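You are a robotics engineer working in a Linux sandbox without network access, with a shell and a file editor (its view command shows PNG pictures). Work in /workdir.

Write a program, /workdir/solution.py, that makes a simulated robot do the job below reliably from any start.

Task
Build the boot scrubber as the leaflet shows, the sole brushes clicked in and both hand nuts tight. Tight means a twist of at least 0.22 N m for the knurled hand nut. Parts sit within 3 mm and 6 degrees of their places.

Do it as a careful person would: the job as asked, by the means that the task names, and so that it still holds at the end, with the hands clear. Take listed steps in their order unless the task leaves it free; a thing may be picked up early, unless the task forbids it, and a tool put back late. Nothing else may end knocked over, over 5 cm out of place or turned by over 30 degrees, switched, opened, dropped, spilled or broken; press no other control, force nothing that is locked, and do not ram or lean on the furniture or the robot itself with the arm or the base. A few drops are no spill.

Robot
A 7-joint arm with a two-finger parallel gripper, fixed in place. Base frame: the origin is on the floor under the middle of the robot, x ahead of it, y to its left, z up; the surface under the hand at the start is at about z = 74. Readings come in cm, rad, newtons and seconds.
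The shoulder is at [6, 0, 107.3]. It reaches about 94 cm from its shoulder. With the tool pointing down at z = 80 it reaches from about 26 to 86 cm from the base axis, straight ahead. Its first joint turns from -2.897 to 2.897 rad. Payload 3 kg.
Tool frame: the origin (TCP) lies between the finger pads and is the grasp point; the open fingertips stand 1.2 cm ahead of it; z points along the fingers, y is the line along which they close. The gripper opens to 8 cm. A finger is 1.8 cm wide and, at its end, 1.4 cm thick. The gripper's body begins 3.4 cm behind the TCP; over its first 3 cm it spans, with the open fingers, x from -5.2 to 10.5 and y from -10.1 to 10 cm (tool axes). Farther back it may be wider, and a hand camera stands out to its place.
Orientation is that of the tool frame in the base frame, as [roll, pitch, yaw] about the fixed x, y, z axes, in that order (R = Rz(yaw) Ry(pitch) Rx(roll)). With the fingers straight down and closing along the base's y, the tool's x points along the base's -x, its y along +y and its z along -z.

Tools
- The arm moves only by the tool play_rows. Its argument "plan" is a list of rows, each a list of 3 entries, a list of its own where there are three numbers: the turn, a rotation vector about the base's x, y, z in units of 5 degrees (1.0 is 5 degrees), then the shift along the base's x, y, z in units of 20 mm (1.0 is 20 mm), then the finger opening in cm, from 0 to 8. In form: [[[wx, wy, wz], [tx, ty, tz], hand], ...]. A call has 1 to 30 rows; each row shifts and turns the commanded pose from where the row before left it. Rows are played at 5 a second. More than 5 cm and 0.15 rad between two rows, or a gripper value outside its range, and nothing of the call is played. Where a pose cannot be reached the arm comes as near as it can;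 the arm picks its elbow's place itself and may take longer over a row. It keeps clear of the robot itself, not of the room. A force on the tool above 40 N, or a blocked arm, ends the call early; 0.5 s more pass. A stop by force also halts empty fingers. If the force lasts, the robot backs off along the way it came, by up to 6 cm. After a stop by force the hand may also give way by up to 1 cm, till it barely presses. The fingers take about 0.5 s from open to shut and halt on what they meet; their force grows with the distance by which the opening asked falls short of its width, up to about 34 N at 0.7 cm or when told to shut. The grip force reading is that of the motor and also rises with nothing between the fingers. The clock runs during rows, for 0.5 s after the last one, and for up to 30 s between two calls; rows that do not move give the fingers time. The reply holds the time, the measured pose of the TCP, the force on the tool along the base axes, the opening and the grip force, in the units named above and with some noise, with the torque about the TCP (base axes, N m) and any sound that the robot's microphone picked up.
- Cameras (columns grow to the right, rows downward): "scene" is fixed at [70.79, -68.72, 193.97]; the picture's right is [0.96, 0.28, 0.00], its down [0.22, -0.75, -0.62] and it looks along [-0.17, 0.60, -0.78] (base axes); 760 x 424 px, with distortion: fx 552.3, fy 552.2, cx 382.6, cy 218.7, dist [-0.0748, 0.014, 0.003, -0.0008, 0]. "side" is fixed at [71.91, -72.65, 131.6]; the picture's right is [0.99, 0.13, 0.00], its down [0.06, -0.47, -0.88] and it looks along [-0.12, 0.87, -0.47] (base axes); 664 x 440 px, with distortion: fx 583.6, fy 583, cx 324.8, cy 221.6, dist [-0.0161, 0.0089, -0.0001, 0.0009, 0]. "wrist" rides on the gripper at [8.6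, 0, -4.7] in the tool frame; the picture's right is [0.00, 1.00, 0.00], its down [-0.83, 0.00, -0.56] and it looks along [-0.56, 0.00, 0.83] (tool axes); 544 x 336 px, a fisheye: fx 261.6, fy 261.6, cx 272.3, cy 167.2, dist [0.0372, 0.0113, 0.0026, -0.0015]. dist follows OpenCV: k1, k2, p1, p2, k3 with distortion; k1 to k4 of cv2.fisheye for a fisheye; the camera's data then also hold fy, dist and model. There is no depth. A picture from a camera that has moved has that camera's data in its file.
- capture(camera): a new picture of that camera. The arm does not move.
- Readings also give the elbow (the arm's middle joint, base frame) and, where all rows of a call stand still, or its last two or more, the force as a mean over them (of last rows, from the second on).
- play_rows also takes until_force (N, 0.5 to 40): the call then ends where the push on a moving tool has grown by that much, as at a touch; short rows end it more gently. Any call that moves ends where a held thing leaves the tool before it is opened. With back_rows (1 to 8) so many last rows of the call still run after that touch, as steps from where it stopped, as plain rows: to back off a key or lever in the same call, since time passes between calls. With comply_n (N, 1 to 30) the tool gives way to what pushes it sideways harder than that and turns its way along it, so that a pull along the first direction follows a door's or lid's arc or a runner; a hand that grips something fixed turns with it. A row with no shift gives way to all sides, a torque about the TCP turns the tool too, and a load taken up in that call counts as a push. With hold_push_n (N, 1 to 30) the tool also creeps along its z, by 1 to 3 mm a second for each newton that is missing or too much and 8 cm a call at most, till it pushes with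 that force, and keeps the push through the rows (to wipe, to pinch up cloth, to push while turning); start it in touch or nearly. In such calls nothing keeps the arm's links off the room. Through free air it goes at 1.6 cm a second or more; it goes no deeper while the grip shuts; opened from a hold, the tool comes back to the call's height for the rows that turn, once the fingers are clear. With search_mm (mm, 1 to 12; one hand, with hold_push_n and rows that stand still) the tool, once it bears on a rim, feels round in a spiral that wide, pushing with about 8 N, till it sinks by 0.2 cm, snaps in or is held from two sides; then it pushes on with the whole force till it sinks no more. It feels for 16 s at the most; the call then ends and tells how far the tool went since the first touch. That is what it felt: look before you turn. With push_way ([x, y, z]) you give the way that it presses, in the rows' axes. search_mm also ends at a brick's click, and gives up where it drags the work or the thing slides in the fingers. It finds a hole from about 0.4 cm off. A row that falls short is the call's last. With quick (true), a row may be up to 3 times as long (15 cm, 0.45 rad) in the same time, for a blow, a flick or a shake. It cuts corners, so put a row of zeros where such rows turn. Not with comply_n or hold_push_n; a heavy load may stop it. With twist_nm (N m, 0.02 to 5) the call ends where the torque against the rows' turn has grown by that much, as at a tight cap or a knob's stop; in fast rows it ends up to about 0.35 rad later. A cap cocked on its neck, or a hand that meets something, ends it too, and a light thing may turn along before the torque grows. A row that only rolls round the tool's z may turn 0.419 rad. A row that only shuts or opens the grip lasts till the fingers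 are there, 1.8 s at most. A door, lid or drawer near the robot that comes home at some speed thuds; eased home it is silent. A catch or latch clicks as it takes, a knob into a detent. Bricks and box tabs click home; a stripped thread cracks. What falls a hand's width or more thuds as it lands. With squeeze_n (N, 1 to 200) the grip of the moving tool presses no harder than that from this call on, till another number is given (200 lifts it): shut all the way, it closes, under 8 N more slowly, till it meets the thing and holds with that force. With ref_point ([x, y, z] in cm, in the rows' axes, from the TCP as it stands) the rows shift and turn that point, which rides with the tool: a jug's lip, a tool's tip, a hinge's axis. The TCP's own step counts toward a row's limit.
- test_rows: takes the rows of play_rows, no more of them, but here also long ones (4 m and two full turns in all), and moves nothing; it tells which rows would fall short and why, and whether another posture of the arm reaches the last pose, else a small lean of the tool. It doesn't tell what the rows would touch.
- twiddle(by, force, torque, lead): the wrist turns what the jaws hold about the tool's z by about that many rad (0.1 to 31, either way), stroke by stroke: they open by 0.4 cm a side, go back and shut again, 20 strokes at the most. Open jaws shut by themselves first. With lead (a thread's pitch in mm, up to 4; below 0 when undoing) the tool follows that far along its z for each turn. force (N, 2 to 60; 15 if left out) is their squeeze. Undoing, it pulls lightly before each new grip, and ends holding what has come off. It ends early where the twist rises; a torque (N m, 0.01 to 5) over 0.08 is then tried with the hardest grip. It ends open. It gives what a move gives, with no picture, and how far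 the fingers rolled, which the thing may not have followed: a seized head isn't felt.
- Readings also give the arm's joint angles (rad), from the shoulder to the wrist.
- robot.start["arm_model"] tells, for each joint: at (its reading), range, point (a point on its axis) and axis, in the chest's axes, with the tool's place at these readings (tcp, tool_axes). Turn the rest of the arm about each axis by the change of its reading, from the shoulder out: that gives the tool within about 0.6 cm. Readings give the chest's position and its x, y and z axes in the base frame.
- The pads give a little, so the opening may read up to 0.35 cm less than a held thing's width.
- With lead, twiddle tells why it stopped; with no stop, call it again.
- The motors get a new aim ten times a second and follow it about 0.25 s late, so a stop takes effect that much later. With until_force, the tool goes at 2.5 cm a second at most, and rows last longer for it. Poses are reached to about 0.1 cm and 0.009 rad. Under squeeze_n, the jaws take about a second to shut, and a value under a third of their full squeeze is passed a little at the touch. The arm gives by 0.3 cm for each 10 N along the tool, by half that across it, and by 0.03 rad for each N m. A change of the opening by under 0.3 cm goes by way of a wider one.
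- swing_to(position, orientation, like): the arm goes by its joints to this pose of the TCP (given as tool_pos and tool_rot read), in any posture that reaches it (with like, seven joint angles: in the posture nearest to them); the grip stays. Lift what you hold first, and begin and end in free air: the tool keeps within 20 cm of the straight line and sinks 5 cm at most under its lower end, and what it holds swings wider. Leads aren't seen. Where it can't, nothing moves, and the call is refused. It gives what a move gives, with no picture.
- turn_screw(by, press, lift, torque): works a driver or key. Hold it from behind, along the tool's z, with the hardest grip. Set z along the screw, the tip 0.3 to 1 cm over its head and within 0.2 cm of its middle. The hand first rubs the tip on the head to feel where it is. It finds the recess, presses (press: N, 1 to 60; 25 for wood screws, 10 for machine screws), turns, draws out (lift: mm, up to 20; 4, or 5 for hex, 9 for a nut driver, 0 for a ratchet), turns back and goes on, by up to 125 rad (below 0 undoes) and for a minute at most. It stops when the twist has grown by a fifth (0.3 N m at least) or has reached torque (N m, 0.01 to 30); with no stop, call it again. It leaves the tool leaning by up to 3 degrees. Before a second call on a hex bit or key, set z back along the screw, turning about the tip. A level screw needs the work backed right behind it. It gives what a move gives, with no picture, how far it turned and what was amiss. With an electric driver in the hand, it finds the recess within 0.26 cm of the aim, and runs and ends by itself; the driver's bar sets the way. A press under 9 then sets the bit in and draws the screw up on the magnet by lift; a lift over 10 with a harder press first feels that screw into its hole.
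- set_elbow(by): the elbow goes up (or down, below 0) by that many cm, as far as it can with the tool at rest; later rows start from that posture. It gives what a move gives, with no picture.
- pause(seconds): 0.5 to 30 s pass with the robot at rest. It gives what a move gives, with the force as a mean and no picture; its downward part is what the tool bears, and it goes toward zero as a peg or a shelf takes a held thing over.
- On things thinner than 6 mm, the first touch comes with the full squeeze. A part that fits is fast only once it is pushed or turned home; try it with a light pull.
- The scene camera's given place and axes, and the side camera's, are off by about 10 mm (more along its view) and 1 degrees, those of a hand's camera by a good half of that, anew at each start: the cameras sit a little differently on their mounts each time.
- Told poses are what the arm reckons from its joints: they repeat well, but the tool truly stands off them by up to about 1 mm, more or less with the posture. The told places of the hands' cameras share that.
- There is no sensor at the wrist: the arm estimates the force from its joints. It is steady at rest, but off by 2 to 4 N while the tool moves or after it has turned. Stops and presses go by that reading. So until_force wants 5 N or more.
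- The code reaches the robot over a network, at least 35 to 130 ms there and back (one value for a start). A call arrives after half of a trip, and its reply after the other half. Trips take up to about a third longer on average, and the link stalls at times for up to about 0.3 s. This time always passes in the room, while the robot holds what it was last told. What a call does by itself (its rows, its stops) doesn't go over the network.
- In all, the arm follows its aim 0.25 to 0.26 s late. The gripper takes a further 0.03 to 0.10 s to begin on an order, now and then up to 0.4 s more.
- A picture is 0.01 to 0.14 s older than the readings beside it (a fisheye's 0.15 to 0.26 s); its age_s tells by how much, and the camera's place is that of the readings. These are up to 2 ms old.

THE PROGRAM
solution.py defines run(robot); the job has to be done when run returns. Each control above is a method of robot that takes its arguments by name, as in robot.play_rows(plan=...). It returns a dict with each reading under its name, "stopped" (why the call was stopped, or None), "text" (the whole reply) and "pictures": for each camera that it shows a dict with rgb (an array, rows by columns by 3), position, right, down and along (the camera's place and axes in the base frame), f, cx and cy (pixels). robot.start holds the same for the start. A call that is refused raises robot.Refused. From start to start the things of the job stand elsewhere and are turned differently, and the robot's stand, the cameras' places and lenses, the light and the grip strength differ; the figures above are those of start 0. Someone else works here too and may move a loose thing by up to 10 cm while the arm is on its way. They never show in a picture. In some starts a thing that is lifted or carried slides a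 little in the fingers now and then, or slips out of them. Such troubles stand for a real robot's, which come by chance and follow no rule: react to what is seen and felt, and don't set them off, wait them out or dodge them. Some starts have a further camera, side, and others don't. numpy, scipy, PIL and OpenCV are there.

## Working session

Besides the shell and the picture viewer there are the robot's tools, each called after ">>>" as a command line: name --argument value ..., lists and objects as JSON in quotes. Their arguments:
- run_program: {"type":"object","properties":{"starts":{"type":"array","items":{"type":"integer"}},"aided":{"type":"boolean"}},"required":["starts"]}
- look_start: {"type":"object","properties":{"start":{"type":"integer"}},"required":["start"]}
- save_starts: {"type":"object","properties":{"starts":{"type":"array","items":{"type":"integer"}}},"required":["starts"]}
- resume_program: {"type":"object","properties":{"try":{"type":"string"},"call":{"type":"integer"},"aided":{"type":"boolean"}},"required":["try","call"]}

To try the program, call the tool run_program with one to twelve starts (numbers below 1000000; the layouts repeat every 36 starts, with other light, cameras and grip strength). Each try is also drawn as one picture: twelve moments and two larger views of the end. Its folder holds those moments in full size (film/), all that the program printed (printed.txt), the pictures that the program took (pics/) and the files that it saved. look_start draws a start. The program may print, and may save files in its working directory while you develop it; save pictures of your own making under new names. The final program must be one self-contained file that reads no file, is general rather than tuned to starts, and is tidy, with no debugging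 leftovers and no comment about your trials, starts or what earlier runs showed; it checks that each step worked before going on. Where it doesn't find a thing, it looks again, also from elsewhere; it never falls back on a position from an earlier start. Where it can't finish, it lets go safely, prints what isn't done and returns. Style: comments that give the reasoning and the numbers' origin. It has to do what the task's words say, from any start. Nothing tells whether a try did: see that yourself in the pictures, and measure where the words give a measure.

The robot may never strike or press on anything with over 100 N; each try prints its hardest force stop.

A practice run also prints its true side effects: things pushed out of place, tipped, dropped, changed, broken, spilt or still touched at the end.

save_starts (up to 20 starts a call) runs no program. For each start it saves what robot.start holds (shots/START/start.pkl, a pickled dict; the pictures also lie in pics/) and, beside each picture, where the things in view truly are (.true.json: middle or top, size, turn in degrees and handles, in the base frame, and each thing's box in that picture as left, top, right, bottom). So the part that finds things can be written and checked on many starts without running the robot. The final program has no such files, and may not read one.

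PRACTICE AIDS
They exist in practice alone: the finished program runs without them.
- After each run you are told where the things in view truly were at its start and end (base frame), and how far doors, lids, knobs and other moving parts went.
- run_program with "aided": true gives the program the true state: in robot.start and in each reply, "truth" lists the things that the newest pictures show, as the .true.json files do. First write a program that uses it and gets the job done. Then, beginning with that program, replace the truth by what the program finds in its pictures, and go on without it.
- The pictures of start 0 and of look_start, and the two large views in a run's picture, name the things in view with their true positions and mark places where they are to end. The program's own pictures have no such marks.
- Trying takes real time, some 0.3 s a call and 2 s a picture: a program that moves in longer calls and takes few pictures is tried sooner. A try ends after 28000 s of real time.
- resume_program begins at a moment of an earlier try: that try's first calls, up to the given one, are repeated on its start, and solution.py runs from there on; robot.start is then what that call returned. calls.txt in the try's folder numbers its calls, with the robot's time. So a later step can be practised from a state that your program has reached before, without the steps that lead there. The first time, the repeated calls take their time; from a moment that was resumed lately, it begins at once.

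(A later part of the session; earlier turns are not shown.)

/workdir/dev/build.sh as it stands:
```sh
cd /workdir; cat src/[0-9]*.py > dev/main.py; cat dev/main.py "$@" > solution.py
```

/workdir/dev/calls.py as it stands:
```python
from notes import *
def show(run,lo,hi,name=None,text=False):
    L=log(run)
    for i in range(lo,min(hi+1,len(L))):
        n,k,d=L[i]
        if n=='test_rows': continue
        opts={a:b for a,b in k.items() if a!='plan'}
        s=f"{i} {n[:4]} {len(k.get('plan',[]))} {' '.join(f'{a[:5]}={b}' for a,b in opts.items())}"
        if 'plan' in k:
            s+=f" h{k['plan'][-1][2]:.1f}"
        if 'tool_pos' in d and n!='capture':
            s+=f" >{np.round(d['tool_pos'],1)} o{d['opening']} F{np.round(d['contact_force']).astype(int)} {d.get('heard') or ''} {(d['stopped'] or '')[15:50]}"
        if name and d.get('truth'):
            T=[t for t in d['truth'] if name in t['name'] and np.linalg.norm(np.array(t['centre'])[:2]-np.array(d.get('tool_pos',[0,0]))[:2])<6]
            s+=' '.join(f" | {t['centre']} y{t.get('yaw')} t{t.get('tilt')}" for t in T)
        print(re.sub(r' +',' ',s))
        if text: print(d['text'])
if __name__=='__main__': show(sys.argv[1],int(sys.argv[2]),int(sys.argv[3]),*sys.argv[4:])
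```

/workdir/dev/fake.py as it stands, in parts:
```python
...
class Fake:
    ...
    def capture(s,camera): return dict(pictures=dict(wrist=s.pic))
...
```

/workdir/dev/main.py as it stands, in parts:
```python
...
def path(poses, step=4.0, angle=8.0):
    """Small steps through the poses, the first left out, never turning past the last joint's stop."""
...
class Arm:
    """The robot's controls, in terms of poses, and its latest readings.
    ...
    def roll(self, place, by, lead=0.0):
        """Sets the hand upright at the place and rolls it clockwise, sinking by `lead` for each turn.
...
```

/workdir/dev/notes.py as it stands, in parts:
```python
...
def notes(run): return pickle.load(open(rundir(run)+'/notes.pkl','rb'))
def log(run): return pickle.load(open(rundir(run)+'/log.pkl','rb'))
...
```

>>> run_program --starts '[74,76,77,78,79,80,85,86,88,89,90,91]' --aided true

```text
start 74: the program ran to its end; ended at 764 s after 457 calls; force stops 0; side effects: none; picture: runs/022_start74/film.png
truly, at the start (base frame, cm): spacer sleeve middle [79.4, 16.3, 75.6], turned -83.0 degrees; bristle ring middle [31.7, 55.7, 75.8], turned 145.0 degrees; bristle ring middle [40.3, 50.5, 75.8], turned -62.0 degrees; bristle ring middle [17.2, 54.9, 75.8], turned -29.0 degrees; spacer sleeve middle [59.3, 0.2, 75.0], turned -169.0 degrees; bristle ring middle [48.5, 69.5, 75.2], turned 60.0 degrees; bristle ring middle [36.4, 71.6, 75.7], turned -148.0 degrees; bristle ring middle [23.3, 64.8, 75.6], turned 25.0 degrees; mud bar middle [60.8, 7.1, 76.8], turned -45.0 degrees; sole brush middle [70.2, 25.1, 76.5], turned 154.0 degrees; sole brush middle [58.3, 18.4, 76.5], turned -133.0 degrees; sole brush middle [66.8, 6.8, 76.5], turned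 -48.0 degrees; sole brush middle [79.2, 4.4, 75.9], turned -134.0 degrees; knurled hand nut middle [47.7, 12.9, 75.0], turned 158.0 degrees; knurled hand nut middle [67.5, 42.1, 75.0], turned -134.0 degrees
truly, at the end (base frame, cm): spacer sleeve middle [46.2, 42.9, 76.4], turned -39.0 degrees; bristle ring middle [46.1, 42.9, 78.6], turned 118.0 degrees; bristle ring middle [46.1, 42.9, 81.0], turned -83.0 degrees; bristle ring middle [46.1, 42.9, 83.3], turned -71.0 degrees; spacer sleeve middle [58.6, 30.4, 76.4], turned -132.0 degrees; bristle ring middle [58.5, 30.4, 78.6], turned 31.0 degrees; bristle ring middle [58.5, 30.4, 81.0], turned 177.0 degrees; bristle ring middle [58.5, 30.4, 83.3], turned -45.0 degrees; mud bar middle [42.4, 26.7, 77.6], turned -45.0 degrees; sole brush middle [54.4, 38.7, 77.3], turned 135.0 degrees; sole brush middle [58.4, 42.7, 77.3], turned -45.0 degrees; sole brush middle [46.3, 30.7, 77.3], turned -45.0 degrees; sole brush middle [50.3, 34.7, 77.3], turned -45.0 degrees; knurled hand nut middle [46.1, 42.9, 85.6], turned 135.0 degrees; knurled hand nut middle [58.5, 30.4, 85.6], turned -169.0 degrees; boot scrubber plate middle [50.6, 34.9, 80.3], turned -45.0 degrees
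Trouble with a sole brush: it could not be gripped as its place needs.
The boot scrubber is built.
real 1490 cpu 67

start 76: the program ran to its end; ended at 1291 s after 889 calls; force stops 0; side effects: none; picture: runs/022_start76/film.png
truly, at the start (base frame, cm): spacer sleeve middle [61.0, 21.4, 75.6], turned 149.0 degrees; bristle ring middle [14.4, 64.0, 75.2], turned 104.0 degrees; bristle ring middle [35.2, 57.7, 75.8], turned 17.0 degrees; bristle ring middle [12.3, 44.0, 75.7], turned 46.0 degrees; spacer sleeve middle [73.1, 24.3, 75.6], turned 65.0 degrees; bristle ring middle [27.6, 45.0, 75.8], turned 81.0 degrees; bristle ring middle [30.9, 68.7, 75.8], turned -124.0 degrees; bristle ring middle [22.9, 36.2, 75.8], turned -43.0 degrees; mud bar middle [57.3, 3.5, 76.8], turned -45.0 degrees; sole brush middle [75.7, 14.9, 76.5], turned -69.0 degrees; sole brush middle [68.4, 10.7, 76.5], turned 116.0 degrees; sole brush middle [70.0, -3.0, 75.9], turned 46.0 degrees; sole brush middle [65.0, 4.2, 76.5], turned -45.0 degrees; knurled hand nut middle [48.8, 4.7, 75.0], turned 104.0 degrees; knurled hand nut middle [43.0, 9.2, 75.0], turned -110.0 degrees; boot scrubber plate middle [47.0, 31.5, 80.3], turned -45.0 degrees
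truly, at the end (base frame, cm): spacer sleeve middle [55.0, 26.9, 76.4], turned 162.0 degrees; bristle ring middle [55.0, 26.9, 78.6], turned 46.0 degrees; bristle ring middle [42.6, 39.4, 81.0], turned 0.0 degrees; bristle ring middle [54.9, 26.9, 83.3], turned -34.0 degrees; spacer sleeve middle [42.7, 39.5, 76.4], turned 99.0 degrees; bristle ring middle [42.7, 39.5, 78.6], turned 55.0 degrees; bristle ring middle [54.9, 26.9, 81.0], turned 180.0 degrees; bristle ring middle [42.6, 39.4, 83.3], turned -73.0 degrees; mud bar middle [38.8, 23.3, 77.6], turned -46.0 degrees; sole brush middle [54.9, 39.2, 77.3], turned -46.0 degrees; sole brush middle [50.9, 35.2, 77.3], turned 135.0 degrees; sole brush middle [46.8, 31.2, 77.3], turned 134.0 degrees; sole brush middle [42.7, 27.2, 77.3], turned -45.0 degrees; knurled hand nut middle [55.0, 26.9, 85.6], turned 68.0 degrees; knurled hand nut middle [42.6, 39.4, 85.6], turned -133.0 degrees; boot scrubber plate middle [47.0, 31.4, 80.3], turned -46.0 degrees
Trouble with a sole brush: it slipped out of the fingers.
Trouble with a sole brush: it could not be gripped as its place needs.
Trouble with a sole brush: it could not be gripped as its place needs.
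Trouble with a sole brush: it could not be gripped as its place needs.
Trouble with a sole brush: it could not be gripped as its place needs.
Trouble with a sole brush: it could not be gripped as its place needs.
Trouble with a red ring: it slipped out of the fingers.
The boot scrubber is built.
real 2429 cpu 132

start 77: the program ran to its end; ended at 952 s after 668 calls; force stops 0; side effects: none; picture: runs/022_start77/film.png
truly, at the start (base frame, cm): spacer sleeve middle [66.8, 33.3, 75.0], turned 31.0 degrees; bristle ring middle [-9.9, 70.8, 75.2], turned 71.0 degrees; bristle ring middle [26.5, 68.8, 75.6], turned -128.0 degrees; bristle ring middle [2.2, 65.7, 75.8], turned -160.0 degrees; spacer sleeve middle [37.2, 7.5, 75.0], turned 73.0 degrees; bristle ring middle [13.6, 52.1, 75.8], turned 121.0 degrees; bristle ring middle [10.1, 75.7, 75.8], turned 92.0 degrees; bristle ring middle [0.6, 47.8, 75.6], turned 69.0 degrees; mud bar middle [39.6, 14.1, 76.8], turned -45.0 degrees; sole brush middle [52.8, 37.1, 76.5], turned 59.0 degrees; sole brush middle [56.1, 23.5, 76.5], turned -45.0 degrees; sole brush middle [51.7, 19.2, 76.5], turned -45.0 degrees; sole brush middle [73.4, 40.2, 75.9], turned 85.0 degrees; knurled hand nut middle [31.0, 21.4, 75.6], turned -32.0 degrees; knurled hand nut middle [50.6, 4.8, 75.0], turned -55.0 degrees; boot scrubber plate middle [29.3, 42.1, 80.3], turned -45.0 degrees
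truly, at the end (base frame, cm): spacer sleeve middle [25.0, 50.0, 76.4], turned 62.0 degrees; bristle ring middle [37.3, 37.5, 78.6], turned 0.0 degrees; bristle ring middle [37.3, 37.4, 81.0], turned -164.0 degrees; bristle ring middle [25.0, 50.0, 83.3], turned 156.0 degrees; spacer sleeve middle [37.3, 37.5, 76.4], turned 99.0 degrees; bristle ring middle [25.0, 50.0, 78.6], turned 94.0 degrees; bristle ring middle [25.0, 50.0, 81.0], turned 69.0 degrees; bristle ring middle [37.3, 37.4, 83.3], turned -10.0 degrees; mud bar middle [21.1, 33.9, 77.6], turned -45.0 degrees; sole brush middle [37.3, 49.7, 77.3], turned 134.0 degrees; sole brush middle [29.2, 41.8, 77.3], turned -45.0 degrees; sole brush middle [25.1, 37.8, 77.3], turned -46.0 degrees; sole brush middle [33.2, 45.8, 77.3], turned 134.0 degrees; knurled hand nut middle [25.0, 50.0, 85.6], turned -43.0 degrees; knurled hand nut middle [37.3, 37.4, 85.6], turned -94.0 degrees; boot scrubber plate middle [29.4, 42.0, 80.3], turned -46.0 degrees
The arm stays as it is: it found no way there; nothing moved
The boot scrubber is built.
real 2139 cpu 62

start 78: the program ran to its end; ended at 791 s after 494 calls; force stops 0; side effects: none; picture: runs/022_start78/film.png
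truly, at the start (base frame, cm): spacer sleeve middle [85.9, -1.1, 75.0], turned 96.0 degrees; bristle ring middle [28.4, 62.3, 75.2], turned -80.0 degrees; bristle ring middle [52.8, 57.0, 75.5], turned -162.0 degrees; bristle ring middle [22.3, 40.4, 75.6], turned 70.0 degrees; spacer sleeve middle [72.1, 8.0, 75.6], turned -46.0 degrees; bristle ring middle [44.5, 41.2, 75.8], turned 164.0 degrees; bristle ring middle [37.8, 52.0, 75.8], turned 68.0 degrees; bristle ring middle [32.6, 36.0, 75.8], turned -132.0 degrees; mud bar middle [67.9, 0.0, 76.8], turned -45.0 degrees; sole brush middle [89.4, 16.8, 76.5], turned 40.0 degrees; sole brush middle [89.5, 4.8, 76.5], turned 108.0 degrees; sole brush middle [78.5, -3.1, 76.5], turned -44.0 degrees; sole brush middle [59.4, 2.4, 75.9], turned -43.0 degrees; knurled hand nut middle [73.7, 38.2, 75.0], turned -139.0 degrees; knurled hand nut middle [75.8, 13.9, 75.6], turned 0.0 degrees; boot scrubber plate middle [57.6, 27.9, 80.3], turned -45.0 degrees
truly, at the end (base frame, cm): spacer sleeve middle [65.6, 23.5, 76.4], turned 127.0 degrees; bristle ring middle [53.1, 35.8, 78.6], turned -132.0 degrees; bristle ring middle [65.6, 23.4, 81.0], turned 166.0 degrees; bristle ring middle [65.5, 23.4, 83.3], turned -2.0 degrees; spacer sleeve middle [53.0, 35.8, 76.4], turned -7.0 degrees; bristle ring middle [65.6, 23.4, 78.6], turned 118.0 degrees; bristle ring middle [53.1, 35.8, 81.0], turned 37.0 degrees; bristle ring middle [53.1, 35.8, 83.3], turned -153.0 degrees; mud bar middle [49.5, 19.6, 77.6], turned -45.0 degrees; sole brush middle [57.4, 27.6, 77.3], turned 135.0 degrees; sole brush middle [53.4, 23.6, 77.3], turned 135.0 degrees; sole brush middle [65.4, 35.7, 77.3], turned -45.0 degrees; sole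 brush middle [61.4, 31.7, 77.3], turned -45.0 degrees; knurled hand nut middle [65.6, 23.4, 85.6], turned 175.0 degrees; knurled hand nut middle [53.1, 35.8, 85.6], turned -45.0 degrees; boot scrubber plate middle [57.6, 27.8, 80.3], turned -45.0 degrees
Trouble with a sole brush: it could not be gripped as its place needs.
Trouble with a sole brush: it slipped out of the fingers.
Trouble with a hand nut: it did not find its way in.
The boot scrubber is built.
real 1470 cpu 95

start 79: the program ran to its end; ended at 917 s after 642 calls; force stops 0; side effects: none; picture: runs/022_start79/film.png
truly, at the start (base frame, cm): spacer sleeve middle [68.4, 22.8, 75.6], turned 38.0 degrees; bristle ring middle [35.0, 40.4, 75.8], turned -58.0 degrees; bristle ring middle [49.6, 48.7, 75.2], turned -129.0 degrees; bristle ring middle [18.2, 28.4, 75.5], turned 59.0 degrees; spacer sleeve middle [72.2, 26.0, 75.0], turned 108.0 degrees; bristle ring middle [30.1, 31.9, 75.8], turned 129.0 degrees; bristle ring middle [33.1, 56.9, 75.8], turned 75.0 degrees; bristle ring middle [11.7, 43.6, 75.8], turned -103.0 degrees; mud bar middle [57.3, -3.5, 76.8], turned -45.0 degrees; sole brush middle [83.3, 17.9, 75.9], turned 167.0 degrees; sole brush middle [66.5, 8.8, 76.5], turned 93.0 degrees; sole brush middle [77.3, 10.3, 76.5], turned -32.0 degrees; sole brush middle [67.7, -5.2, 76.5], turned -45.0 degrees; knurled hand nut middle [72.0, 18.2, 75.6], turned -59.0 degrees; knurled hand nut middle [32.0, 14.0, 75.0], turned -7.0 degrees; boot scrubber plate middle [47.0, 24.4, 80.3], turned -45.0 degrees
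truly, at the end (base frame, cm): spacer sleeve middle [55.0, 20.0, 76.4], turned 13.0 degrees; bristle ring middle [55.0, 20.0, 78.6], turned -104.0 degrees; bristle ring middle [42.6, 32.5, 81.0], turned -149.0 degrees; bristle ring middle [55.0, 20.0, 83.3], turned 2.0 degrees; spacer sleeve middle [42.6, 32.4, 76.4], turned 125.0 degrees; bristle ring middle [42.6, 32.5, 78.6], turned 108.0 degrees; bristle ring middle [55.0, 19.9, 81.0], turned 20.0 degrees; bristle ring middle [42.6, 32.5, 83.3], turned -180.0 degrees; mud bar middle [38.8, 16.4, 77.6], turned -45.0 degrees; sole brush middle [42.8, 20.2, 77.3], turned 135.0 degrees; sole brush middle [50.9, 28.3, 77.3], turned 135.0 degrees; sole brush middle [54.9, 32.3, 77.3], turned -45.0 degrees; sole brush middle [46.8, 24.3, 77.3], turned -45.0 degrees; knurled hand nut middle [42.6, 32.5, 85.6], turned -76.0 degrees; knurled hand nut middle [55.0, 20.0, 85.6], turned -66.0 degrees; boot scrubber plate middle [47.0, 24.5, 80.3], turned -45.0 degrees
Trouble with a sole brush: it slipped out of the fingers.
Trouble with a spacer sleeve: it is not where it was seen.
Trouble with a yellow ring: it slipped out of the fingers.
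Trouble with a yellow ring: it slipped out of the fingers.
The boot scrubber is built.
real 1764 cpu 68

start 80: the program ran to its end; ended at 772 s after 462 calls; force stops 0; side effects: none; picture: runs/022_start80/film.png
truly, at the start (base frame, cm): spacer sleeve middle [65.8, 23.6, 75.6], turned 131.0 degrees; bristle ring middle [4.0, 49.6, 75.2], turned -112.0 degrees; bristle ring middle [19.8, 32.5, 75.8], turned -78.0 degrees; bristle ring middle [9.5, 39.0, 75.6], turned -48.0 degrees; spacer sleeve middle [65.9, -6.6, 75.3], turned -11.0 degrees; bristle ring middle [10.6, 61.7, 75.2], turned -158.0 degrees; bristle ring middle [31.5, 60.8, 75.8], turned -153.0 degrees; bristle ring middle [30.5, 43.7, 75.8], turned 128.0 degrees; mud bar middle [53.7, 0.0, 76.8], turned -45.0 degrees; sole brush middle [76.7, 15.8, 76.5], turned -165.0 degrees; sole brush middle [66.8, 12.5, 76.5], turned 152.0 degrees; sole brush middle [65.8, 5.0, 76.5], turned -45.0 degrees; sole brush middle [65.7, 31.7, 75.9], turned -43.0 degrees; knurled hand nut middle [76.9, 1.9, 75.0], turned 51.0 degrees; knurled hand nut middle [49.6, -3.0, 75.0], turned -98.0 degrees; boot scrubber plate middle [43.5, 27.9, 80.3], turned -45.0 degrees
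truly, at the end (base frame, cm): spacer sleeve middle [39.0, 35.9, 76.4], turned 157.0 degrees; bristle ring middle [51.5, 23.5, 78.6], turned 174.0 degrees; bristle ring middle [39.0, 35.9, 81.0], turned -111.0 degrees; bristle ring middle [51.5, 23.5, 83.3], turned -129.0 degrees; spacer sleeve middle [51.4, 23.5, 76.4], turned 16.0 degrees; bristle ring middle [39.1, 36.0, 78.6], turned 144.0 degrees; bristle ring middle [51.5, 23.4, 81.0], turned 164.0 degrees; bristle ring middle [39.1, 35.9, 83.3], turned 104.0 degrees; mud bar middle [35.4, 19.8, 77.6], turned -45.0 degrees; sole brush middle [51.4, 35.8, 77.3], turned -45.0 degrees; sole brush middle [43.3, 27.7, 77.3], turned 135.0 degrees; sole brush middle [47.3, 31.8, 77.3], turned -45.0 degrees; sole brush middle [39.3, 23.7, 77.3], turned -45.0 degrees; knurled hand nut middle [39.1, 35.9, 85.6], turned 70.0 degrees; knurled hand nut middle [51.5, 23.5, 85.6], turned -109.0 degrees; boot scrubber plate middle [43.5, 27.9, 80.3], turned -45.0 degrees
Trouble with a sole brush: it could not be gripped as its place needs.
Trouble with a spacer sleeve: it has turned in the fingers.
The boot scrubber is built.
real 1340 cpu 98

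start 85: the program ran to its end; ended at 713 s after 430 calls; force stops 0; side effects: none; picture: runs/022_start85/film.png
truly, at the start (base frame, cm): spacer sleeve middle [61.2, 2.5, 75.0], turned 87.0 degrees; bristle ring middle [18.0, 63.2, 75.8], turned -79.0 degrees; bristle ring middle [22.3, 47.4, 75.8], turned -165.0 degrees; bristle ring middle [5.1, 68.7, 75.2], turned 45.0 degrees; spacer sleeve middle [65.9, 27.9, 75.4], turned -89.0 degrees; bristle ring middle [0.4, 56.2, 75.6], turned 20.0 degrees; bristle ring middle [25.1, 70.7, 75.5], turned 109.0 degrees; bristle ring middle [16.3, 39.4, 75.8], turned 95.0 degrees; mud bar middle [46.7, 7.1, 76.8], turned -45.0 degrees; sole brush middle [77.7, 26.2, 75.9], turned -44.0 degrees; sole brush middle [73.0, 13.3, 75.9], turned -139.0 degrees; sole brush middle [58.8, 12.1, 76.5], turned -45.0 degrees; sole brush middle [54.4, 7.7, 76.5], turned -45.0 degrees; knurled hand nut middle [63.9, 19.2, 75.6], turned -94.0 degrees; knurled hand nut middle [59.2, 25.8, 75.6], turned -145.0 degrees; boot scrubber plate middle [36.4, 35.0, 80.3], turned -45.0 degrees
truly, at the end (base frame, cm): spacer sleeve middle [32.0, 43.0, 76.4], turned 165.0 degrees; bristle ring middle [32.0, 43.1, 78.6], turned -102.0 degrees; bristle ring middle [44.4, 30.6, 81.0], turned 167.0 degrees; bristle ring middle [32.0, 43.1, 83.3], turned 8.0 degrees; spacer sleeve middle [44.4, 30.6, 76.4], turned -87.0 degrees; bristle ring middle [44.5, 30.6, 78.6], turned -58.0 degrees; bristle ring middle [32.0, 43.1, 81.0], turned 104.0 degrees; bristle ring middle [44.4, 30.6, 83.3], turned 57.0 degrees; mud bar middle [28.3, 27.0, 77.6], turned -45.0 degrees; sole brush middle [40.3, 38.9, 77.3], turned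 -45.0 degrees; sole brush middle [44.3, 42.9, 77.3], turned -45.0 degrees; sole brush middle [36.2, 34.9, 77.3], turned -45.0 degrees; sole brush middle [32.2, 30.8, 77.3], turned -45.0 degrees; knurled hand nut middle [32.0, 43.1, 85.6], turned -89.0 degrees; knurled hand nut middle [44.4, 30.6, 85.6], turned 160.0 degrees; boot scrubber plate middle [36.4, 35.1, 80.3], turned -45.0 degrees
The boot scrubber is built.
real 1443 cpu 78

start 86: the program ran to its end; ended at 782 s after 514 calls; force stops 0; side effects: none; picture: runs/022_start86/film.png
truly, at the start (base frame, cm): spacer sleeve middle [51.6, 37.9, 75.6], turned 149.0 degrees; bristle ring middle [13.9, 68.9, 75.8], turned 44.0 degrees; bristle ring middle [5.5, 64.8, 75.8], turned -36.0 degrees; bristle ring middle [25.2, 62.0, 75.8], turned -123.0 degrees; spacer sleeve middle [64.7, 34.6, 75.0], turned 68.0 degrees; bristle ring middle [14.8, 56.1, 75.8], turned -68.0 degrees; bristle ring middle [30.2, 78.3, 75.2], turned -109.0 degrees; bristle ring middle [-2.7, 57.7, 75.8], turned 164.0 degrees; mud bar middle [39.6, 14.1, 76.8], turned -45.0 degrees; sole brush middle [69.4, 29.2, 76.2], turned 38.0 degrees; sole brush middle [61.3, 17.0, 76.3], turned 75.0 degrees; sole brush middle [49.9, 21.8, 76.5], turned 122.0 degrees; sole brush middle [55.4, 29.3, 76.5], turned -103.0 degrees; knurled hand nut middle [41.2, 26.2, 75.6], turned -22.0 degrees; knurled hand nut middle [52.3, 47.1, 75.0], turned -153.0 degrees
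truly, at the end (base frame, cm): spacer sleeve middle [37.3, 37.7, 76.4], turned 142.0 degrees; bristle ring middle [24.8, 50.2, 78.6], turned 5.0 degrees; bristle ring middle [24.9, 50.2, 81.0], turned -92.0 degrees; bristle ring middle [37.3, 37.8, 83.3], turned -179.0 degrees; spacer sleeve middle [24.9, 50.2, 76.4], turned 96.0 degrees; bristle ring middle [37.3, 37.7, 78.6], turned -121.0 degrees; bristle ring middle [37.3, 37.7, 81.0], turned -134.0 degrees; bristle ring middle [24.9, 50.1, 83.3], turned 95.0 degrees; mud bar middle [21.2, 34.0, 77.6], turned -45.0 degrees; sole brush middle [37.2, 50.0, 77.3], turned 135.0 degrees; sole brush middle [25.1, 37.9, 77.3], turned 135.0 degrees; sole brush middle [29.1, 42.0, 77.3], turned 135.0 degrees; sole brush middle [33.2, 46.0, 77.3], turned -45.0 degrees; knurled hand nut middle [24.9, 50.2, 85.6], turned -64.0 degrees; knurled hand nut middle [37.3, 37.7, 85.6], turned 157.0 degrees; boot scrubber plate middle [29.3, 42.2, 80.3], turned -45.0 degrees
Trouble with a blue ring: it is not where it was seen.
The boot scrubber is built.
real 1544 cpu 58

start 88: the program ran to its end; ended at 847 s after 515 calls; force stops 0; side effects: none; picture: runs/022_start88/film.png
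truly, at the start (base frame, cm): spacer sleeve middle [61.9, -53.0, 75.0], turned 164.0 degrees; bristle ring middle [86.3, 19.2, 75.2], turned -139.0 degrees; bristle ring middle [43.4, 16.5, 75.5], turned -97.0 degrees; bristle ring middle [68.7, 8.7, 75.8], turned -62.0 degrees; spacer sleeve middle [57.0, -30.1, 75.6], turned 56.0 degrees; bristle ring middle [55.9, 29.2, 75.6], turned 73.0 degrees; bristle ring middle [65.7, 20.3, 75.8], turned -107.0 degrees; bristle ring middle [51.0, 12.0, 75.8], turned -90.0 degrees; mud bar middle [48.0, -38.0, 76.8], turned -90.0 degrees; sole brush middle [74.7, -46.3, 76.5], turned 45.0 degrees; sole brush middle [43.5, -45.7, 76.2], turned 96.0 degrees; sole brush middle [64.3, -42.6, 76.5], turned 55.0 degrees; sole brush middle [53.9, -43.0, 76.5], turned -90.0 degrees; knurled hand nut middle [40.9, -14.8, 75.0], turned 75.0 degrees; knurled hand nut middle [78.4, -23.5, 75.0], turned 25.0 degrees; boot scrubber plate middle [60.5, -11.0, 80.3], turned -90.0 degrees
truly, at the end (base frame, cm): spacer sleeve middle [62.9, -2.2, 76.4], turned -150.0 degrees; bristle ring middle [63.0, -19.8, 78.6], turned 166.0 degrees; bristle ring middle [63.0, -19.8, 81.0], turned -177.0 degrees; bristle ring middle [63.0, -19.9, 83.3], turned -96.0 degrees; spacer sleeve middle [63.0, -19.8, 76.4], turned 69.0 degrees; bristle ring middle [63.0, -2.2, 78.6], turned 16.0 degrees; bristle ring middle [63.0, -2.2, 81.0], turned -134.0 degrees; bristle ring middle [63.0, -2.2, 83.3], turned -114.0 degrees; mud bar middle [49.0, -11.0, 77.6], turned -90.0 degrees; sole brush middle [54.5, -11.0, 77.3], turned 90.0 degrees; sole brush middle [65.9, -11.0, 77.3], turned 90.0 degrees; sole brush middle [71.6, -11.0, 77.3], turned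 90.0 degrees; sole brush middle [60.2, -11.0, 77.3], turned -90.0 degrees; knurled hand nut middle [63.0, -2.2, 85.6], turned 52.0 degrees; knurled hand nut middle [63.0, -19.8, 85.6], turned -17.0 degrees; boot scrubber plate middle [60.5, -11.0, 80.3], turned -90.0 degrees
Trouble with a sole brush: it could not be gripped as its place needs.
The boot scrubber is built.
real 1694 cpu 109

start 89: the program ran to its end; ended at 768 s after 463 calls; force stops 0; side effects: none; picture: runs/022_start89/film.png
truly, at the start (base frame, cm): spacer sleeve middle [58.9, 24.5, 75.6], turned -95.0 degrees; bristle ring middle [18.4, 54.4, 75.8], turned -84.0 degrees; bristle ring middle [38.0, 67.9, 75.8], turned -134.0 degrees; bristle ring middle [9.0, 60.2, 75.6], turned -17.0 degrees; spacer sleeve middle [69.7, 39.3, 75.6], turned -82.0 degrees; bristle ring middle [31.5, 62.1, 75.8], turned 112.0 degrees; bristle ring middle [19.9, 66.8, 75.8], turned 78.0 degrees; bristle ring middle [7.5, 75.9, 75.2], turned 66.0 degrees; mud bar middle [53.7, 21.2, 76.8], turned -45.0 degrees; sole brush middle [73.4, 32.4, 76.5], turned 14.0 degrees; sole brush middle [80.2, 42.7, 75.9], turned -12.0 degrees; sole brush middle [68.0, 21.0, 76.5], turned 133.0 degrees; sole brush middle [60.8, 14.0, 76.5], turned -130.0 degrees; knurled hand nut middle [57.6, 33.0, 75.6], turned -175.0 degrees; knurled hand nut middle [52.3, 29.0, 75.6], turned -117.0 degrees; boot scrubber plate middle [43.5, 49.1, 80.3], turned -45.0 degrees
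truly, at the end (base frame, cm): spacer sleeve middle [51.5, 44.7, 76.4], turned -98.0 degrees; bristle ring middle [39.0, 57.2, 78.6], turned -127.0 degrees; bristle ring middle [51.5, 44.7, 81.0], turned -150.0 degrees; bristle ring middle [51.5, 44.7, 83.3], turned -55.0 degrees; spacer sleeve middle [39.0, 57.2, 76.4], turned -62.0 degrees; bristle ring middle [51.5, 44.7, 78.6], turned 97.0 degrees; bristle ring middle [39.1, 57.2, 81.0], turned 58.0 degrees; bristle ring middle [39.1, 57.2, 83.3], turned 34.0 degrees; mud bar middle [35.4, 41.1, 77.6], turned -45.0 degrees; sole brush middle [51.4, 57.0, 77.3], turned -45.0 degrees; sole brush middle [39.3, 45.0, 77.3], turned -45.0 degrees; sole brush middle [47.3, 53.0, 77.3], turned 135.0 degrees; sole brush middle [43.3, 49.0, 77.3], turned -45.0 degrees; knurled hand nut middle [51.5, 44.7, 85.6], turned 142.0 degrees; knurled hand nut middle [39.1, 57.2, 85.6], turned -130.0 degrees; boot scrubber plate middle [43.5, 49.2, 80.3], turned -45.0 degrees
Trouble with a sole brush: it could not be gripped as its place needs.
The boot scrubber is built.
real 1567 cpu 82

start 90: the program ran to its end; ended at 696 s after 437 calls; force stops 0; side effects: none; picture: runs/022_start90/film.png
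truly, at the start (base frame, cm): spacer sleeve middle [74.1, 22.9, 75.0], turned 15.0 degrees; bristle ring middle [11.4, 35.2, 75.5], turned 39.0 degrees; bristle ring middle [46.3, 49.6, 75.5], turned -47.0 degrees; bristle ring middle [21.6, 27.7, 75.7], turned -20.0 degrees; spacer sleeve middle [58.2, 37.6, 75.0], turned 70.0 degrees; bristle ring middle [34.7, 38.3, 75.8], turned 57.0 degrees; bristle ring middle [31.5, 53.4, 75.8], turned -45.0 degrees; bristle ring middle [37.2, 63.9, 75.2], turned -116.0 degrees; mud bar middle [57.3, -3.5, 76.8], turned -45.0 degrees; sole brush middle [82.6, 16.3, 76.2], turned 67.0 degrees; sole brush middle [63.9, -2.7, 76.5], turned -64.0 degrees; sole brush middle [85.6, 7.8, 76.4], turned -131.0 degrees; sole brush middle [69.2, -11.0, 76.2], turned -143.0 degrees; knurled hand nut middle [45.9, 0.1, 75.0], turned -131.0 degrees; knurled hand nut middle [34.6, 12.7, 75.0], turned 45.0 degrees; boot scrubber plate middle [47.0, 24.4, 80.3], turned -45.0 degrees
truly, at the end (base frame, cm): spacer sleeve middle [42.7, 32.4, 76.4], turned 35.0 degrees; bristle ring middle [55.0, 19.9, 78.6], turned -45.0 degrees; bristle ring middle [55.1, 19.9, 81.0], turned -88.0 degrees; bristle ring middle [55.0, 19.9, 83.3], turned -72.0 degrees; spacer sleeve middle [55.0, 19.9, 76.4], turned 51.0 degrees; bristle ring middle [42.7, 32.4, 78.6], turned 35.0 degrees; bristle ring middle [42.6, 32.4, 81.0], turned -81.0 degrees; bristle ring middle [42.6, 32.4, 83.3], turned -155.0 degrees; mud bar middle [38.9, 16.3, 77.6], turned -45.0 degrees; sole brush middle [50.9, 28.2, 77.3], turned 135.0 degrees; sole brush middle [46.9, 24.2, 77.3], turned -45.0 degrees; sole brush middle [42.8, 20.2, 77.3], turned -45.0 degrees; sole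 brush middle [54.9, 32.2, 77.3], turned -45.0 degrees; knurled hand nut middle [42.6, 32.4, 85.6], turned -144.0 degrees; knurled hand nut middle [55.0, 19.9, 85.6], turned -22.0 degrees; boot scrubber plate middle [47.1, 24.4, 80.3], turned -45.0 degrees
The boot scrubber is built.
real 1350 cpu 65

start 91: the program ran to its end; ended at 895 s after 544 calls; force stops 0; side effects: none; picture: runs/022_start91/film.png
truly, at the start (base frame, cm): spacer sleeve middle [74.5, 35.5, 75.0], turned 124.0 degrees; bristle ring middle [26.0, 56.2, 75.8], turned 65.0 degrees; bristle ring middle [33.7, 50.1, 75.8], turned -101.0 degrees; bristle ring middle [14.5, 51.7, 75.8], turned 56.0 degrees; spacer sleeve middle [86.1, 11.5, 75.0], turned -164.0 degrees; bristle ring middle [16.6, 63.2, 75.2], turned -129.0 degrees; bristle ring middle [39.1, 63.9, 75.8], turned 71.0 degrees; bristle ring middle [18.3, 43.8, 75.6], turned 134.0 degrees; mud bar middle [60.8, 7.1, 76.8], turned -45.0 degrees; sole brush middle [87.1, 21.6, 76.3], turned 108.0 degrees; sole brush middle [75.4, 21.4, 76.5], turned -53.0 degrees; sole brush middle [72.9, 12.1, 76.5], turned -45.0 degrees; sole brush middle [68.5, 7.7, 76.5], turned -45.0 degrees; knurled hand nut middle [81.6, 14.7, 75.6], turned -49.0 degrees; knurled hand nut middle [62.0, -0.5, 75.0], turned -122.0 degrees; boot scrubber plate middle [50.6, 35.0, 80.3], turned -45.0 degrees
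truly, at the end (base frame, cm): spacer sleeve middle [46.2, 42.9, 76.4], turned 140.0 degrees; bristle ring middle [46.1, 42.9, 78.6], turned 20.0 degrees; bristle ring middle [58.6, 30.5, 81.0], turned -142.0 degrees; bristle ring middle [46.1, 43.0, 83.3], turned 6.0 degrees; spacer sleeve middle [58.6, 30.5, 76.4], turned -144.0 degrees; bristle ring middle [58.6, 30.5, 78.6], turned 166.0 degrees; bristle ring middle [46.1, 42.9, 81.0], turned 47.0 degrees; bristle ring middle [58.6, 30.5, 83.3], turned 60.0 degrees; mud bar middle [42.5, 26.8, 77.6], turned -45.0 degrees; sole brush middle [46.3, 30.7, 77.3], turned 135.0 degrees; sole brush middle [58.5, 42.8, 77.3], turned -45.0 degrees; sole brush middle [54.4, 38.8, 77.3], turned -45.0 degrees; sole brush middle [50.4, 34.7, 77.3], turned -45.0 degrees; knurled hand nut middle [46.2, 42.9, 85.6], turned -59.0 degrees; knurled hand nut middle [58.6, 30.5, 85.6], turned -140.0 degrees; boot scrubber plate middle [50.6, 34.9, 80.3], turned -45.0 degrees
Trouble with a sole brush: it is not where it was seen.
Trouble with a sole brush: it had to be pushed clear.
Trouble with a sole brush: it could not be gripped as its place needs.
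The boot scrubber is built.
real 1692 cpu 122
```

```bash
cd /workdir/dev; export OMP_NUM_THREADS=1; cat > x6.py <<'E'
from calls import *
for pat in sys.argv[1:]:
  for dd in sorted(glob.glob('/workdir/runs/'+pat)):
    run=os.path.basename(dd); L=log(run); N=notes(run)
    el=[i for i,(n,k,d) in enumerate(L) if n=='set_elbow']
    J=np.degrees([d['joint angles'] for n,k,d in L if 'joint angles' in d])
    F=max(np.linalg.norm(d['contact_force']) for n,k,d in L if 'contact_force' in d)
    print(run[9:],'elbow',len(el),el[:3],'swing',sum(n=='swing_to' for n,_,_ in L),'j3',abs(J[:,2]).max().round(),'j5',abs(J[:,4]).max().round(),'F',F.round(),'tight',*[f'{m[2]:.2f}' for j,m in N if m[0]=='tighten'],'search',sum(m[0]=='search' for j,m in N))
E
python x6.py '022*'
```

```text
74 elbow 0 [] swing 0 j3 38.0 j5 31.0 F 10.0 tight 0.47 0.38 search 0
76 elbow 2 [136, 884] swing 0 j3 139.0 j5 148.0 F 22.0 tight -0.09 0.26 0.34 0.19 0.23 0.21 0.25 0.10 0.28 -0.04 0.38 search 1
77 elbow 2 [645, 655] swing 1 j3 145.0 j5 57.0 F 12.0 tight 0.15 0.17 0.16 0.27 0.32 -0.04 0.16 0.35 search 1
78 elbow 0 [] swing 0 j3 52.0 j5 64.0 F 8.0 tight 0.33 0.48 search 1
79 elbow 2 [297, 637] swing 1 j3 116.0 j5 81.0 F 12.0 tight 0.33 0.18 0.04 0.48 search 0
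80 elbow 1 [457] swing 0 j3 117.0 j5 75.0 F 9.0 tight 0.36 0.38 search 0
85 elbow 0 [] swing 0 j3 52.0 j5 43.0 F 8.0 tight 0.37 0.34 search 2
86 elbow 1 [495] swing 0 j3 145.0 j5 73.0 F 10.0 tight 0.06 0.35 0.13 0.44 search 0
88 elbow 0 [] swing 0 j3 36.0 j5 58.0 F 13.0 tight 0.18 0.50 0.31 0.52 search 1
89 elbow 0 [] swing 0 j3 40.0 j5 39.0 F 8.0 tight 0.54 0.64 search 0
90 elbow 1 [425] swing 1 j3 127.0 j5 90.0 F 12.0 tight 0.58 0.36 search 1
91 elbow 0 [] swing 0 j3 111.0 j5 61.0 F 12.0 tight 0.02 0.44 0.20 0.42 search 0
```

```bash
cd /workdir/dev; export OMP_NUM_THREADS=1; cat > x7.py <<'E'
from calls import *
run=sys.argv[1]; L=log(run); N=notes(run)
for j,m in N:
    if m[0] in('stroke','tighten') or m[0]=='grip' and 'nut' in m[1]:
        i=j-1
        while m[0]!='grip' and not (L[i][0]=='play_rows' and L[i][1]['plan'][-1][2]==0): i-=1
        while 'joint angles' not in L[i][2]: i-=1
        d=L[i][2]; T=[t for t in d.get('truth') or [] if 'nut' in t['name'] and np.linalg.norm(np.array(t['centre'])[:2]-np.array(d['tool_pos'])[:2])<3]
        print(j,m[0][:5],np.degrees(d['joint angles']).round().astype(int),'g',d['grasp_force'],'F',np.round(d['contact_force']).astype(int),[(t['centre'][2],t['yaw']) for t in T],*([f'{x:.2f}' for x in m[1:]] if m[0]=='tighten' else []))
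E
python x7.py 022_start77 | sed 's/  */ /g'
```

```text
228 grip [ 30 0 11 168 1 12 69] g 0.0 F [0 0 0] [(75.6, -32.0)]
242 strok [ 47 18 21 130 -12 33 81] g 13.1 F [1 6 1] [(86.3, 87.0)]
246 strok [ 49 18 20 130 -11 33 81] g 13.4 F [-1 0 0] [(86.2, 176.0)]
250 strok [ 49 18 20 130 -11 34 81] g 11.8 F [-1 3 1] [(86.1, -94.0)]
254 strok [ 50 18 19 130 -11 33 81] g 13.2 F [-2 3 1] [(86.0, -4.0)]
258 strok [ 51 18 18 130 -10 33 81] g 13.2 F [2 2 1] [(85.9, 85.0)]
262 strok [ 50 18 18 130 -10 33 81] g 12.3 F [-1 0 0] [(85.8, 175.0)]
266 strok [ 51 18 18 130 -10 33 81] g 11.8 F [-3 0 1] [(85.7, -95.0)]
270 strok [ 52 18 17 130 -10 33 81] g 13.1 F [-2 4 0] [(85.6, -5.0)]
322 tight [ 16 28 52 129 -36 39 -108] g 25.4 F [-3 1 -2] [(85.6, -33.0)] 0.21 0.15
365 tight [ 14 30 55 129 -39 40 -123] g 25.9 F [-6 1 -1] [(85.6, -39.0)] 0.18 0.17
402 tight [ 13 30 55 128 -40 40 -126] g 25.1 F [-3 2 -2] [(85.6, -41.0)] 0.07 0.16
442 tight [ 12 30 56 129 -40 40 -125] g 25.2 F [-4 0 -3] [(85.6, -43.0)] 0.27 0.27
461 tight [ 6 37 63 127 -49 45 -169] g 22.5 F [-1 1 0] [(85.6, -43.0)] 0.54 0.32
466 grip [ -51 25 50 144 -44 27 -110] g 0.0 F [-3 1 -3] [(75.0, -55.0)]
482 strok [ 17 13 31 139 -14 30 67] g 13.3 F [ 4 -1 2] [(86.3, 40.0)]
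486 strok [ 19 13 30 140 -13 30 80] g 12.9 F [4 2 2] [(86.2, 130.0)]
490 strok [ 22 12 27 140 -12 30 80] g 12.1 F [0 0 2] [(86.1, -141.0)]
494 strok [ 23 12 27 140 -12 30 81] g 12.6 F [1 0 3] [(86.0, -50.0)]
498 strok [ 23 12 26 140 -11 30 81] g 12.1 F [5 4 2] [(85.9, 40.0)]
502 strok [ 26 12 23 140 -10 30 80] g 11.9 F [2 1 3] [(85.8, 129.0)]
506 strok [ 26 12 23 140 -10 30 81] g 13.1 F [5 0 2] [(85.7, -141.0)]
510 strok [ 27 12 22 140 -10 29 81] g 11.7 F [4 4 2] [(85.6, -49.0)]
565 tight [ -10 22 57 138 -34 34 -109] g 25.6 F [0 0 0] [(85.6, -82.0)] 0.09 -0.04
569 strok [ 24 12 25 140 -10 30 65] g 13.7 F [ 0 -5 5] [(85.6, -93.0)]
615 tight [ -10 21 57 138 -33 34 -110] g 26.4 F [2 0 1] [(85.6, -94.0)] 0.25 0.16
634 tight [ -20 30 66 137 -46 40 -165] g 23.8 F [0 0 0] [(85.6, -94.0)] 0.49 0.35
```

```bash
cd /workdir/dev; export OMP_NUM_THREADS=1; cat > x8.py <<'E'
from calls import *
def series(run,which=None):
    L=log(run); N=notes(run); c=0
    for j,m in N:
        if m[0]!='tighten': continue
        c+=1
        if which and c not in which: continue
        i=j-1
        while not (L[i][1].get('squeeze_n')==200 and L[i][1]['plan'][-1][2]==0): i-=1
        s=''
        for n,k,d in L[i:j]:
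            s+=(' ' if n=='pause' else ' O' if k['plan'][-1][2] else '|')+f"{d['wrist_torque'][2]*100:.0f}"
        Y=[[t['yaw'] for t in d.get('truth') or [] if 'nut' in t['name'] and np.linalg.norm(np.array(t['centre'])[:2]-np.array(d['tool_pos'])[:2])<3] for n,k,d in (L[i],L[j-1])]
        print(run,'g',L[i+1][2]['grasp_force'],'o',L[i+1][2]['opening'],Y,f'{m[2]:.2f}',s)
if __name__=='__main__':
    series('022_start77'); series('020_start59'); series('022_start76',[1,2,3,4,5]); series('022_start74')
E
python x8.py
```

```text
022_start77 g 25.3 o 3.72 [[-5.0], [-33.0]] 0.15 |-1 -3|18|36 4 34 -11|38 9 1 -15|35 15 -8 -11|5|26|-9|21|40 39 1 -17|49 26 18 -11|28 28 29 9|43 27 11 -4|23|26 -4 -12 -5|37 22 18 9|12 O-5 0 -2 -4
022_start77 g 25.5 o 3.64 [[-33.0], [-39.0]] 0.17 |-15 19|43 50 22 6|54 47 17 15|37 44 4 -5|34|17|14|12|11|-1|50 40 11 -1|54 27 41 26|37 28 22 28|11|8|-15|3 O-14 -13 -14 -14
022_start77 g 25.2 o 3.72 [[-39.0], [-41.0]] 0.16 |24 -6|21|16|69 21 45 34|26|46 25 7 21|41|26|38|2|13|56 45 13 40|39 37 34 19|19|23|29|9 O-13 -11 -2 -1
022_start77 g 25.3 o 3.72 [[-41.0], [-43.0]] 0.27 |8 16|28|9|24|61 42 38 38|14|40|31|1|18|2|58 24 32 -9|50 15 45 -3|36 37 14 4|38 -7 17 -18|30|28 O4 3 0 -1
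022_start77 g 25.8 o 3.72 [[-43.0], [-43.0]] 0.32 |-40 -3|9|7|14 28 -32 -19|57 44 39 -8 O3 0 1 -1
022_start77 g 25.3 o 3.72 [[-49.0], [-82.0]] -0.04 |-14 -12|9|22 13 -19 -13|18|17|7|14|9|37 29 -13 35|29 44 -3 -11|34 39 -23 7|36 17 9 20|47 10 1 5|49 7 -17 -1|35 -22 10 11|34 -12 -5 19|32 25 -40 -33 O1 2 0 -3
022_start77 g 25.0 o 3.68 [[-93.0], [-94.0]] 0.16 |-20 21|39 44 8 -11|43 4 8 2|21|14|8|26|63 65 17 -18|40 38 14 -10|43 6 12 16|31|29|12|4|29|73 43 16 3|45 27 -2 33 O12 10 8 8
022_start77 g 25.6 o 3.72 [[-94.0], [-94.0]] 0.35 |-22 -27|6|15 -3 -14 -3|3|48 14 25 10 O-11 -11 -9 -13
020_start59 g 23.4 o 3.7 [[-12.0], [-44.0]] 0.44 |-2 -4|17|22|21|11|15|14|38 19 -5 25|12|49 1 39 -5|43 28 19 22|56 32 40 30 O-5 -7 -4 -1
020_start59 g 24.1 o 3.63 [[-125.0], [-158.0]] 0.30 |-23 -21|-8|9|15 -10 -25 -14|-7|17 6 -39 -4|17 21 -12 -29|47 14 -28 -24|25 9 0 6|30 -9 3 2|16 -19 -23 11|-3|29 -22 -44 -61|2|-2|11 -4 -17 -13|32 28 -7 -20 O-24 -24 -21 -20
020_start59 g 23.8 o 3.73 [[-158.0], [-160.0]] 0.49 |3 -28|24 11 -10 -32|1|12|-6|-3|32 5 9 -3|26 -14 13 -2|20 16 7 3|14|3|-1|8|8|49 38 -8 0|30 13 -20 -13|18 O-29 -29 -31 -34
022_start76 g 20.2 o 3.73 [[-97.0], [-119.0]] -0.09 |-6 -8|-12|-9|-12|6|3|5|-16|-16|22 6 -14 -11|14|20 13 -12 -1|14|3|8|-5|-33 O-22 -23 -24 -27
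022_start76 g 19.9 o 3.67 [[-131.0], [-132.0]] 0.26 |13 5|18|15|13|-3|-8|-10|23 -8 -17 -7|16|-3|8|-9|-9|-15|-18|23 9 -4 11|15 -4 7 -18 O-27 -27 -26 -25
022_start76 g 20.9 o 3.73 [[-132.0], [-132.0]] 0.34 |-46 -30|-33|-23|22 26 8 13 O-17 -17 -16 -17
022_start76 g 20.4 o 3.65 [[119.0], [87.0]] 0.19 |4 1|0|4|14|14|11|39 26 3 4|37 10 -12 18|45 7 21 41|47 27 36 20|38 6 -6 4|29|17|10|-5|-7|41 16 13 13 O2 2 1 0
022_start76 g 20.8 o 3.73 [[87.0], [85.0]] 0.23 |-11 3|32 14 13 2|17|1|-10|-7|42 22 9 12|45 26 14 15|17|22|29 23 20 23|-1|-4|16|33 8 8 12|15|17 O-6 -7 -4 -5
022_start74 g 30.6 o 3.66 [[173.0], [135.0]] 0.47 |-31 -14|0|-5|14 -4 7 -11|-3|21 2 2 4|26 -34 4 7|40 12 4 10|25 23 -17 -11|54 37 -9 -15|26 11 -6 -6|42 29 21 29 O-18 -16 -18 -16
022_start74 g 30.5 o 3.69 [[-138.0], [-169.0]] 0.38 |8 7|36|24|29|37|43 45 48 34|60 33 40 16|47 38 19 15|72 26 44 50|54 36 40 11|54 37 14 16|49 42 -2 40|58 40 16 1|38|74 57 52 42 O22 20 19 14
```

```bash
cd /workdir/dev; export OMP_NUM_THREADS=1; cat u8.py; python u8.py '022*' '020*' | cut -c1-200; grep -l twiddle ../runs/*/calls.txt | head; grep -l twiddle *.py
```

```text
from notes import *
for pat in sys.argv[1:]:
  for run in sorted(glob.glob('/workdir/runs/'+pat)):
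    run=os.path.basename(run)
    try: L=log(run); N=notes(run)
    except Exception: continue
    s=''.join("." if n[0]=='stroke' else f"[{n[1]:.2f} {n[2]:.2f}]" for i,n in N if n[0] in('stroke','tighten'))
    if s: print(run[:3],run[9:],'g',round(max(d.get('grasp_force',0) for n,k,d in L)),s,[i for i,(n,k,d) in enumerate(L) if 'limit' in (d.get('stopped') or '')][:3] or '')
022 74 g 33 ........[0.53 0.47]........[0.49 0.38] 
022 76 g 22 ........[0.00 -0.09].[0.18 0.26][0.55 0.34]........[0.28 0.19][0.27 0.23][0.27 0.21][0.42 0.25][0.22 0.10].[0.44 0.28][0.12 -0.04].[0.42 0.38] 
022 77 g 27 ........[0.21 0.15][0.18 0.17][0.07 0.16][0.27 0.27][0.54 0.32]........[0.09 -0.04].[0.25 0.16][0.49 0.35] 
022 78 g 31 ........[0.27 0.33]........[0.54 0.48] 
022 79 g 25 ........[0.31 0.33]........[0.12 0.18][0.15 0.04].[0.49 0.48] 
022 80 g 33 ........[0.43 0.36]........[0.43 0.38] 
022 85 g 43 ........[0.24 0.37]........[0.16 0.34] 
022 86 g 27 ........[0.04 0.06].[0.25 0.35]........[0.17 0.13][0.43 0.44] 
022 88 g 34 ........[0.20 0.18][0.49 0.50]........[0.50 0.31][0.43 0.52] 
022 89 g 43 ........[0.62 0.54]........[0.62 0.64] 
022 90 g 41 ........[0.56 0.58]........[0.32 0.36] 
022 91 g 30 ........[0.15 0.02].[0.47 0.44]........[0.19 0.20][0.57 0.42] 
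020 1 g 42 ........[0.44 0.47]........[0.45 0.29][0.59 0.68] 
020 10 g 42 ........[0.46 0.39]........[0.56 0.54] 
020 12 g 46 ........[0.43 0.47]........[0.50 0.44] [464]
020 33 g 26 ........[0.16 0.02].[0.57 0.46]........[0.30 0.28][0.45 0.42] [850]
020 47 g 27 ........[0.21 0.19][0.46 0.40]........[0.48 0.32][0.68 0.48] 
020 59 g 25 ........[0.43 0.44]........[0.33 0.30][0.30 0.49] [780]
020 61 g 43 ........[0.50 0.57]........[0.58 0.37] 
../runs/006_start15/calls.txt
```

```bash
cd /workdir; cat > dev/tail_tw.py <<'E'

def run(robot):
    arm = Arm(robot); p = arm.tool.p
    robot.capture(camera='wrist')
    def yaw(r): return [(t['yaw'], t['centre']) for t in r['truth'] if 'nut' in t['name'] and np.linalg.norm(np.array(t['centre'])[:2] - p[:2]) < 3]
    arm.roll(p, -60 - arm.rolled)
    for tq in (0.1, 0.15, 0.22, 0.22, 0.3, 0.3, 0.4, 0.5):
        r = robot.twiddle(by=1.5, force=15, torque=tq, lead=1.25)
        print(tq, yaw(r), r['clock'], r['stopped'], r['text'].split('\n')[-2:])
E
sh dev/build.sh dev/tail_tw.py; sed -n 268,272p runs/022_start77/calls.txt
```

```text
268 457.4 s play_rows
269 459.0 s play_rows
270 462.2 s play_rows
271 463.9 s play_rows
272 464.9 s play_rows
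```

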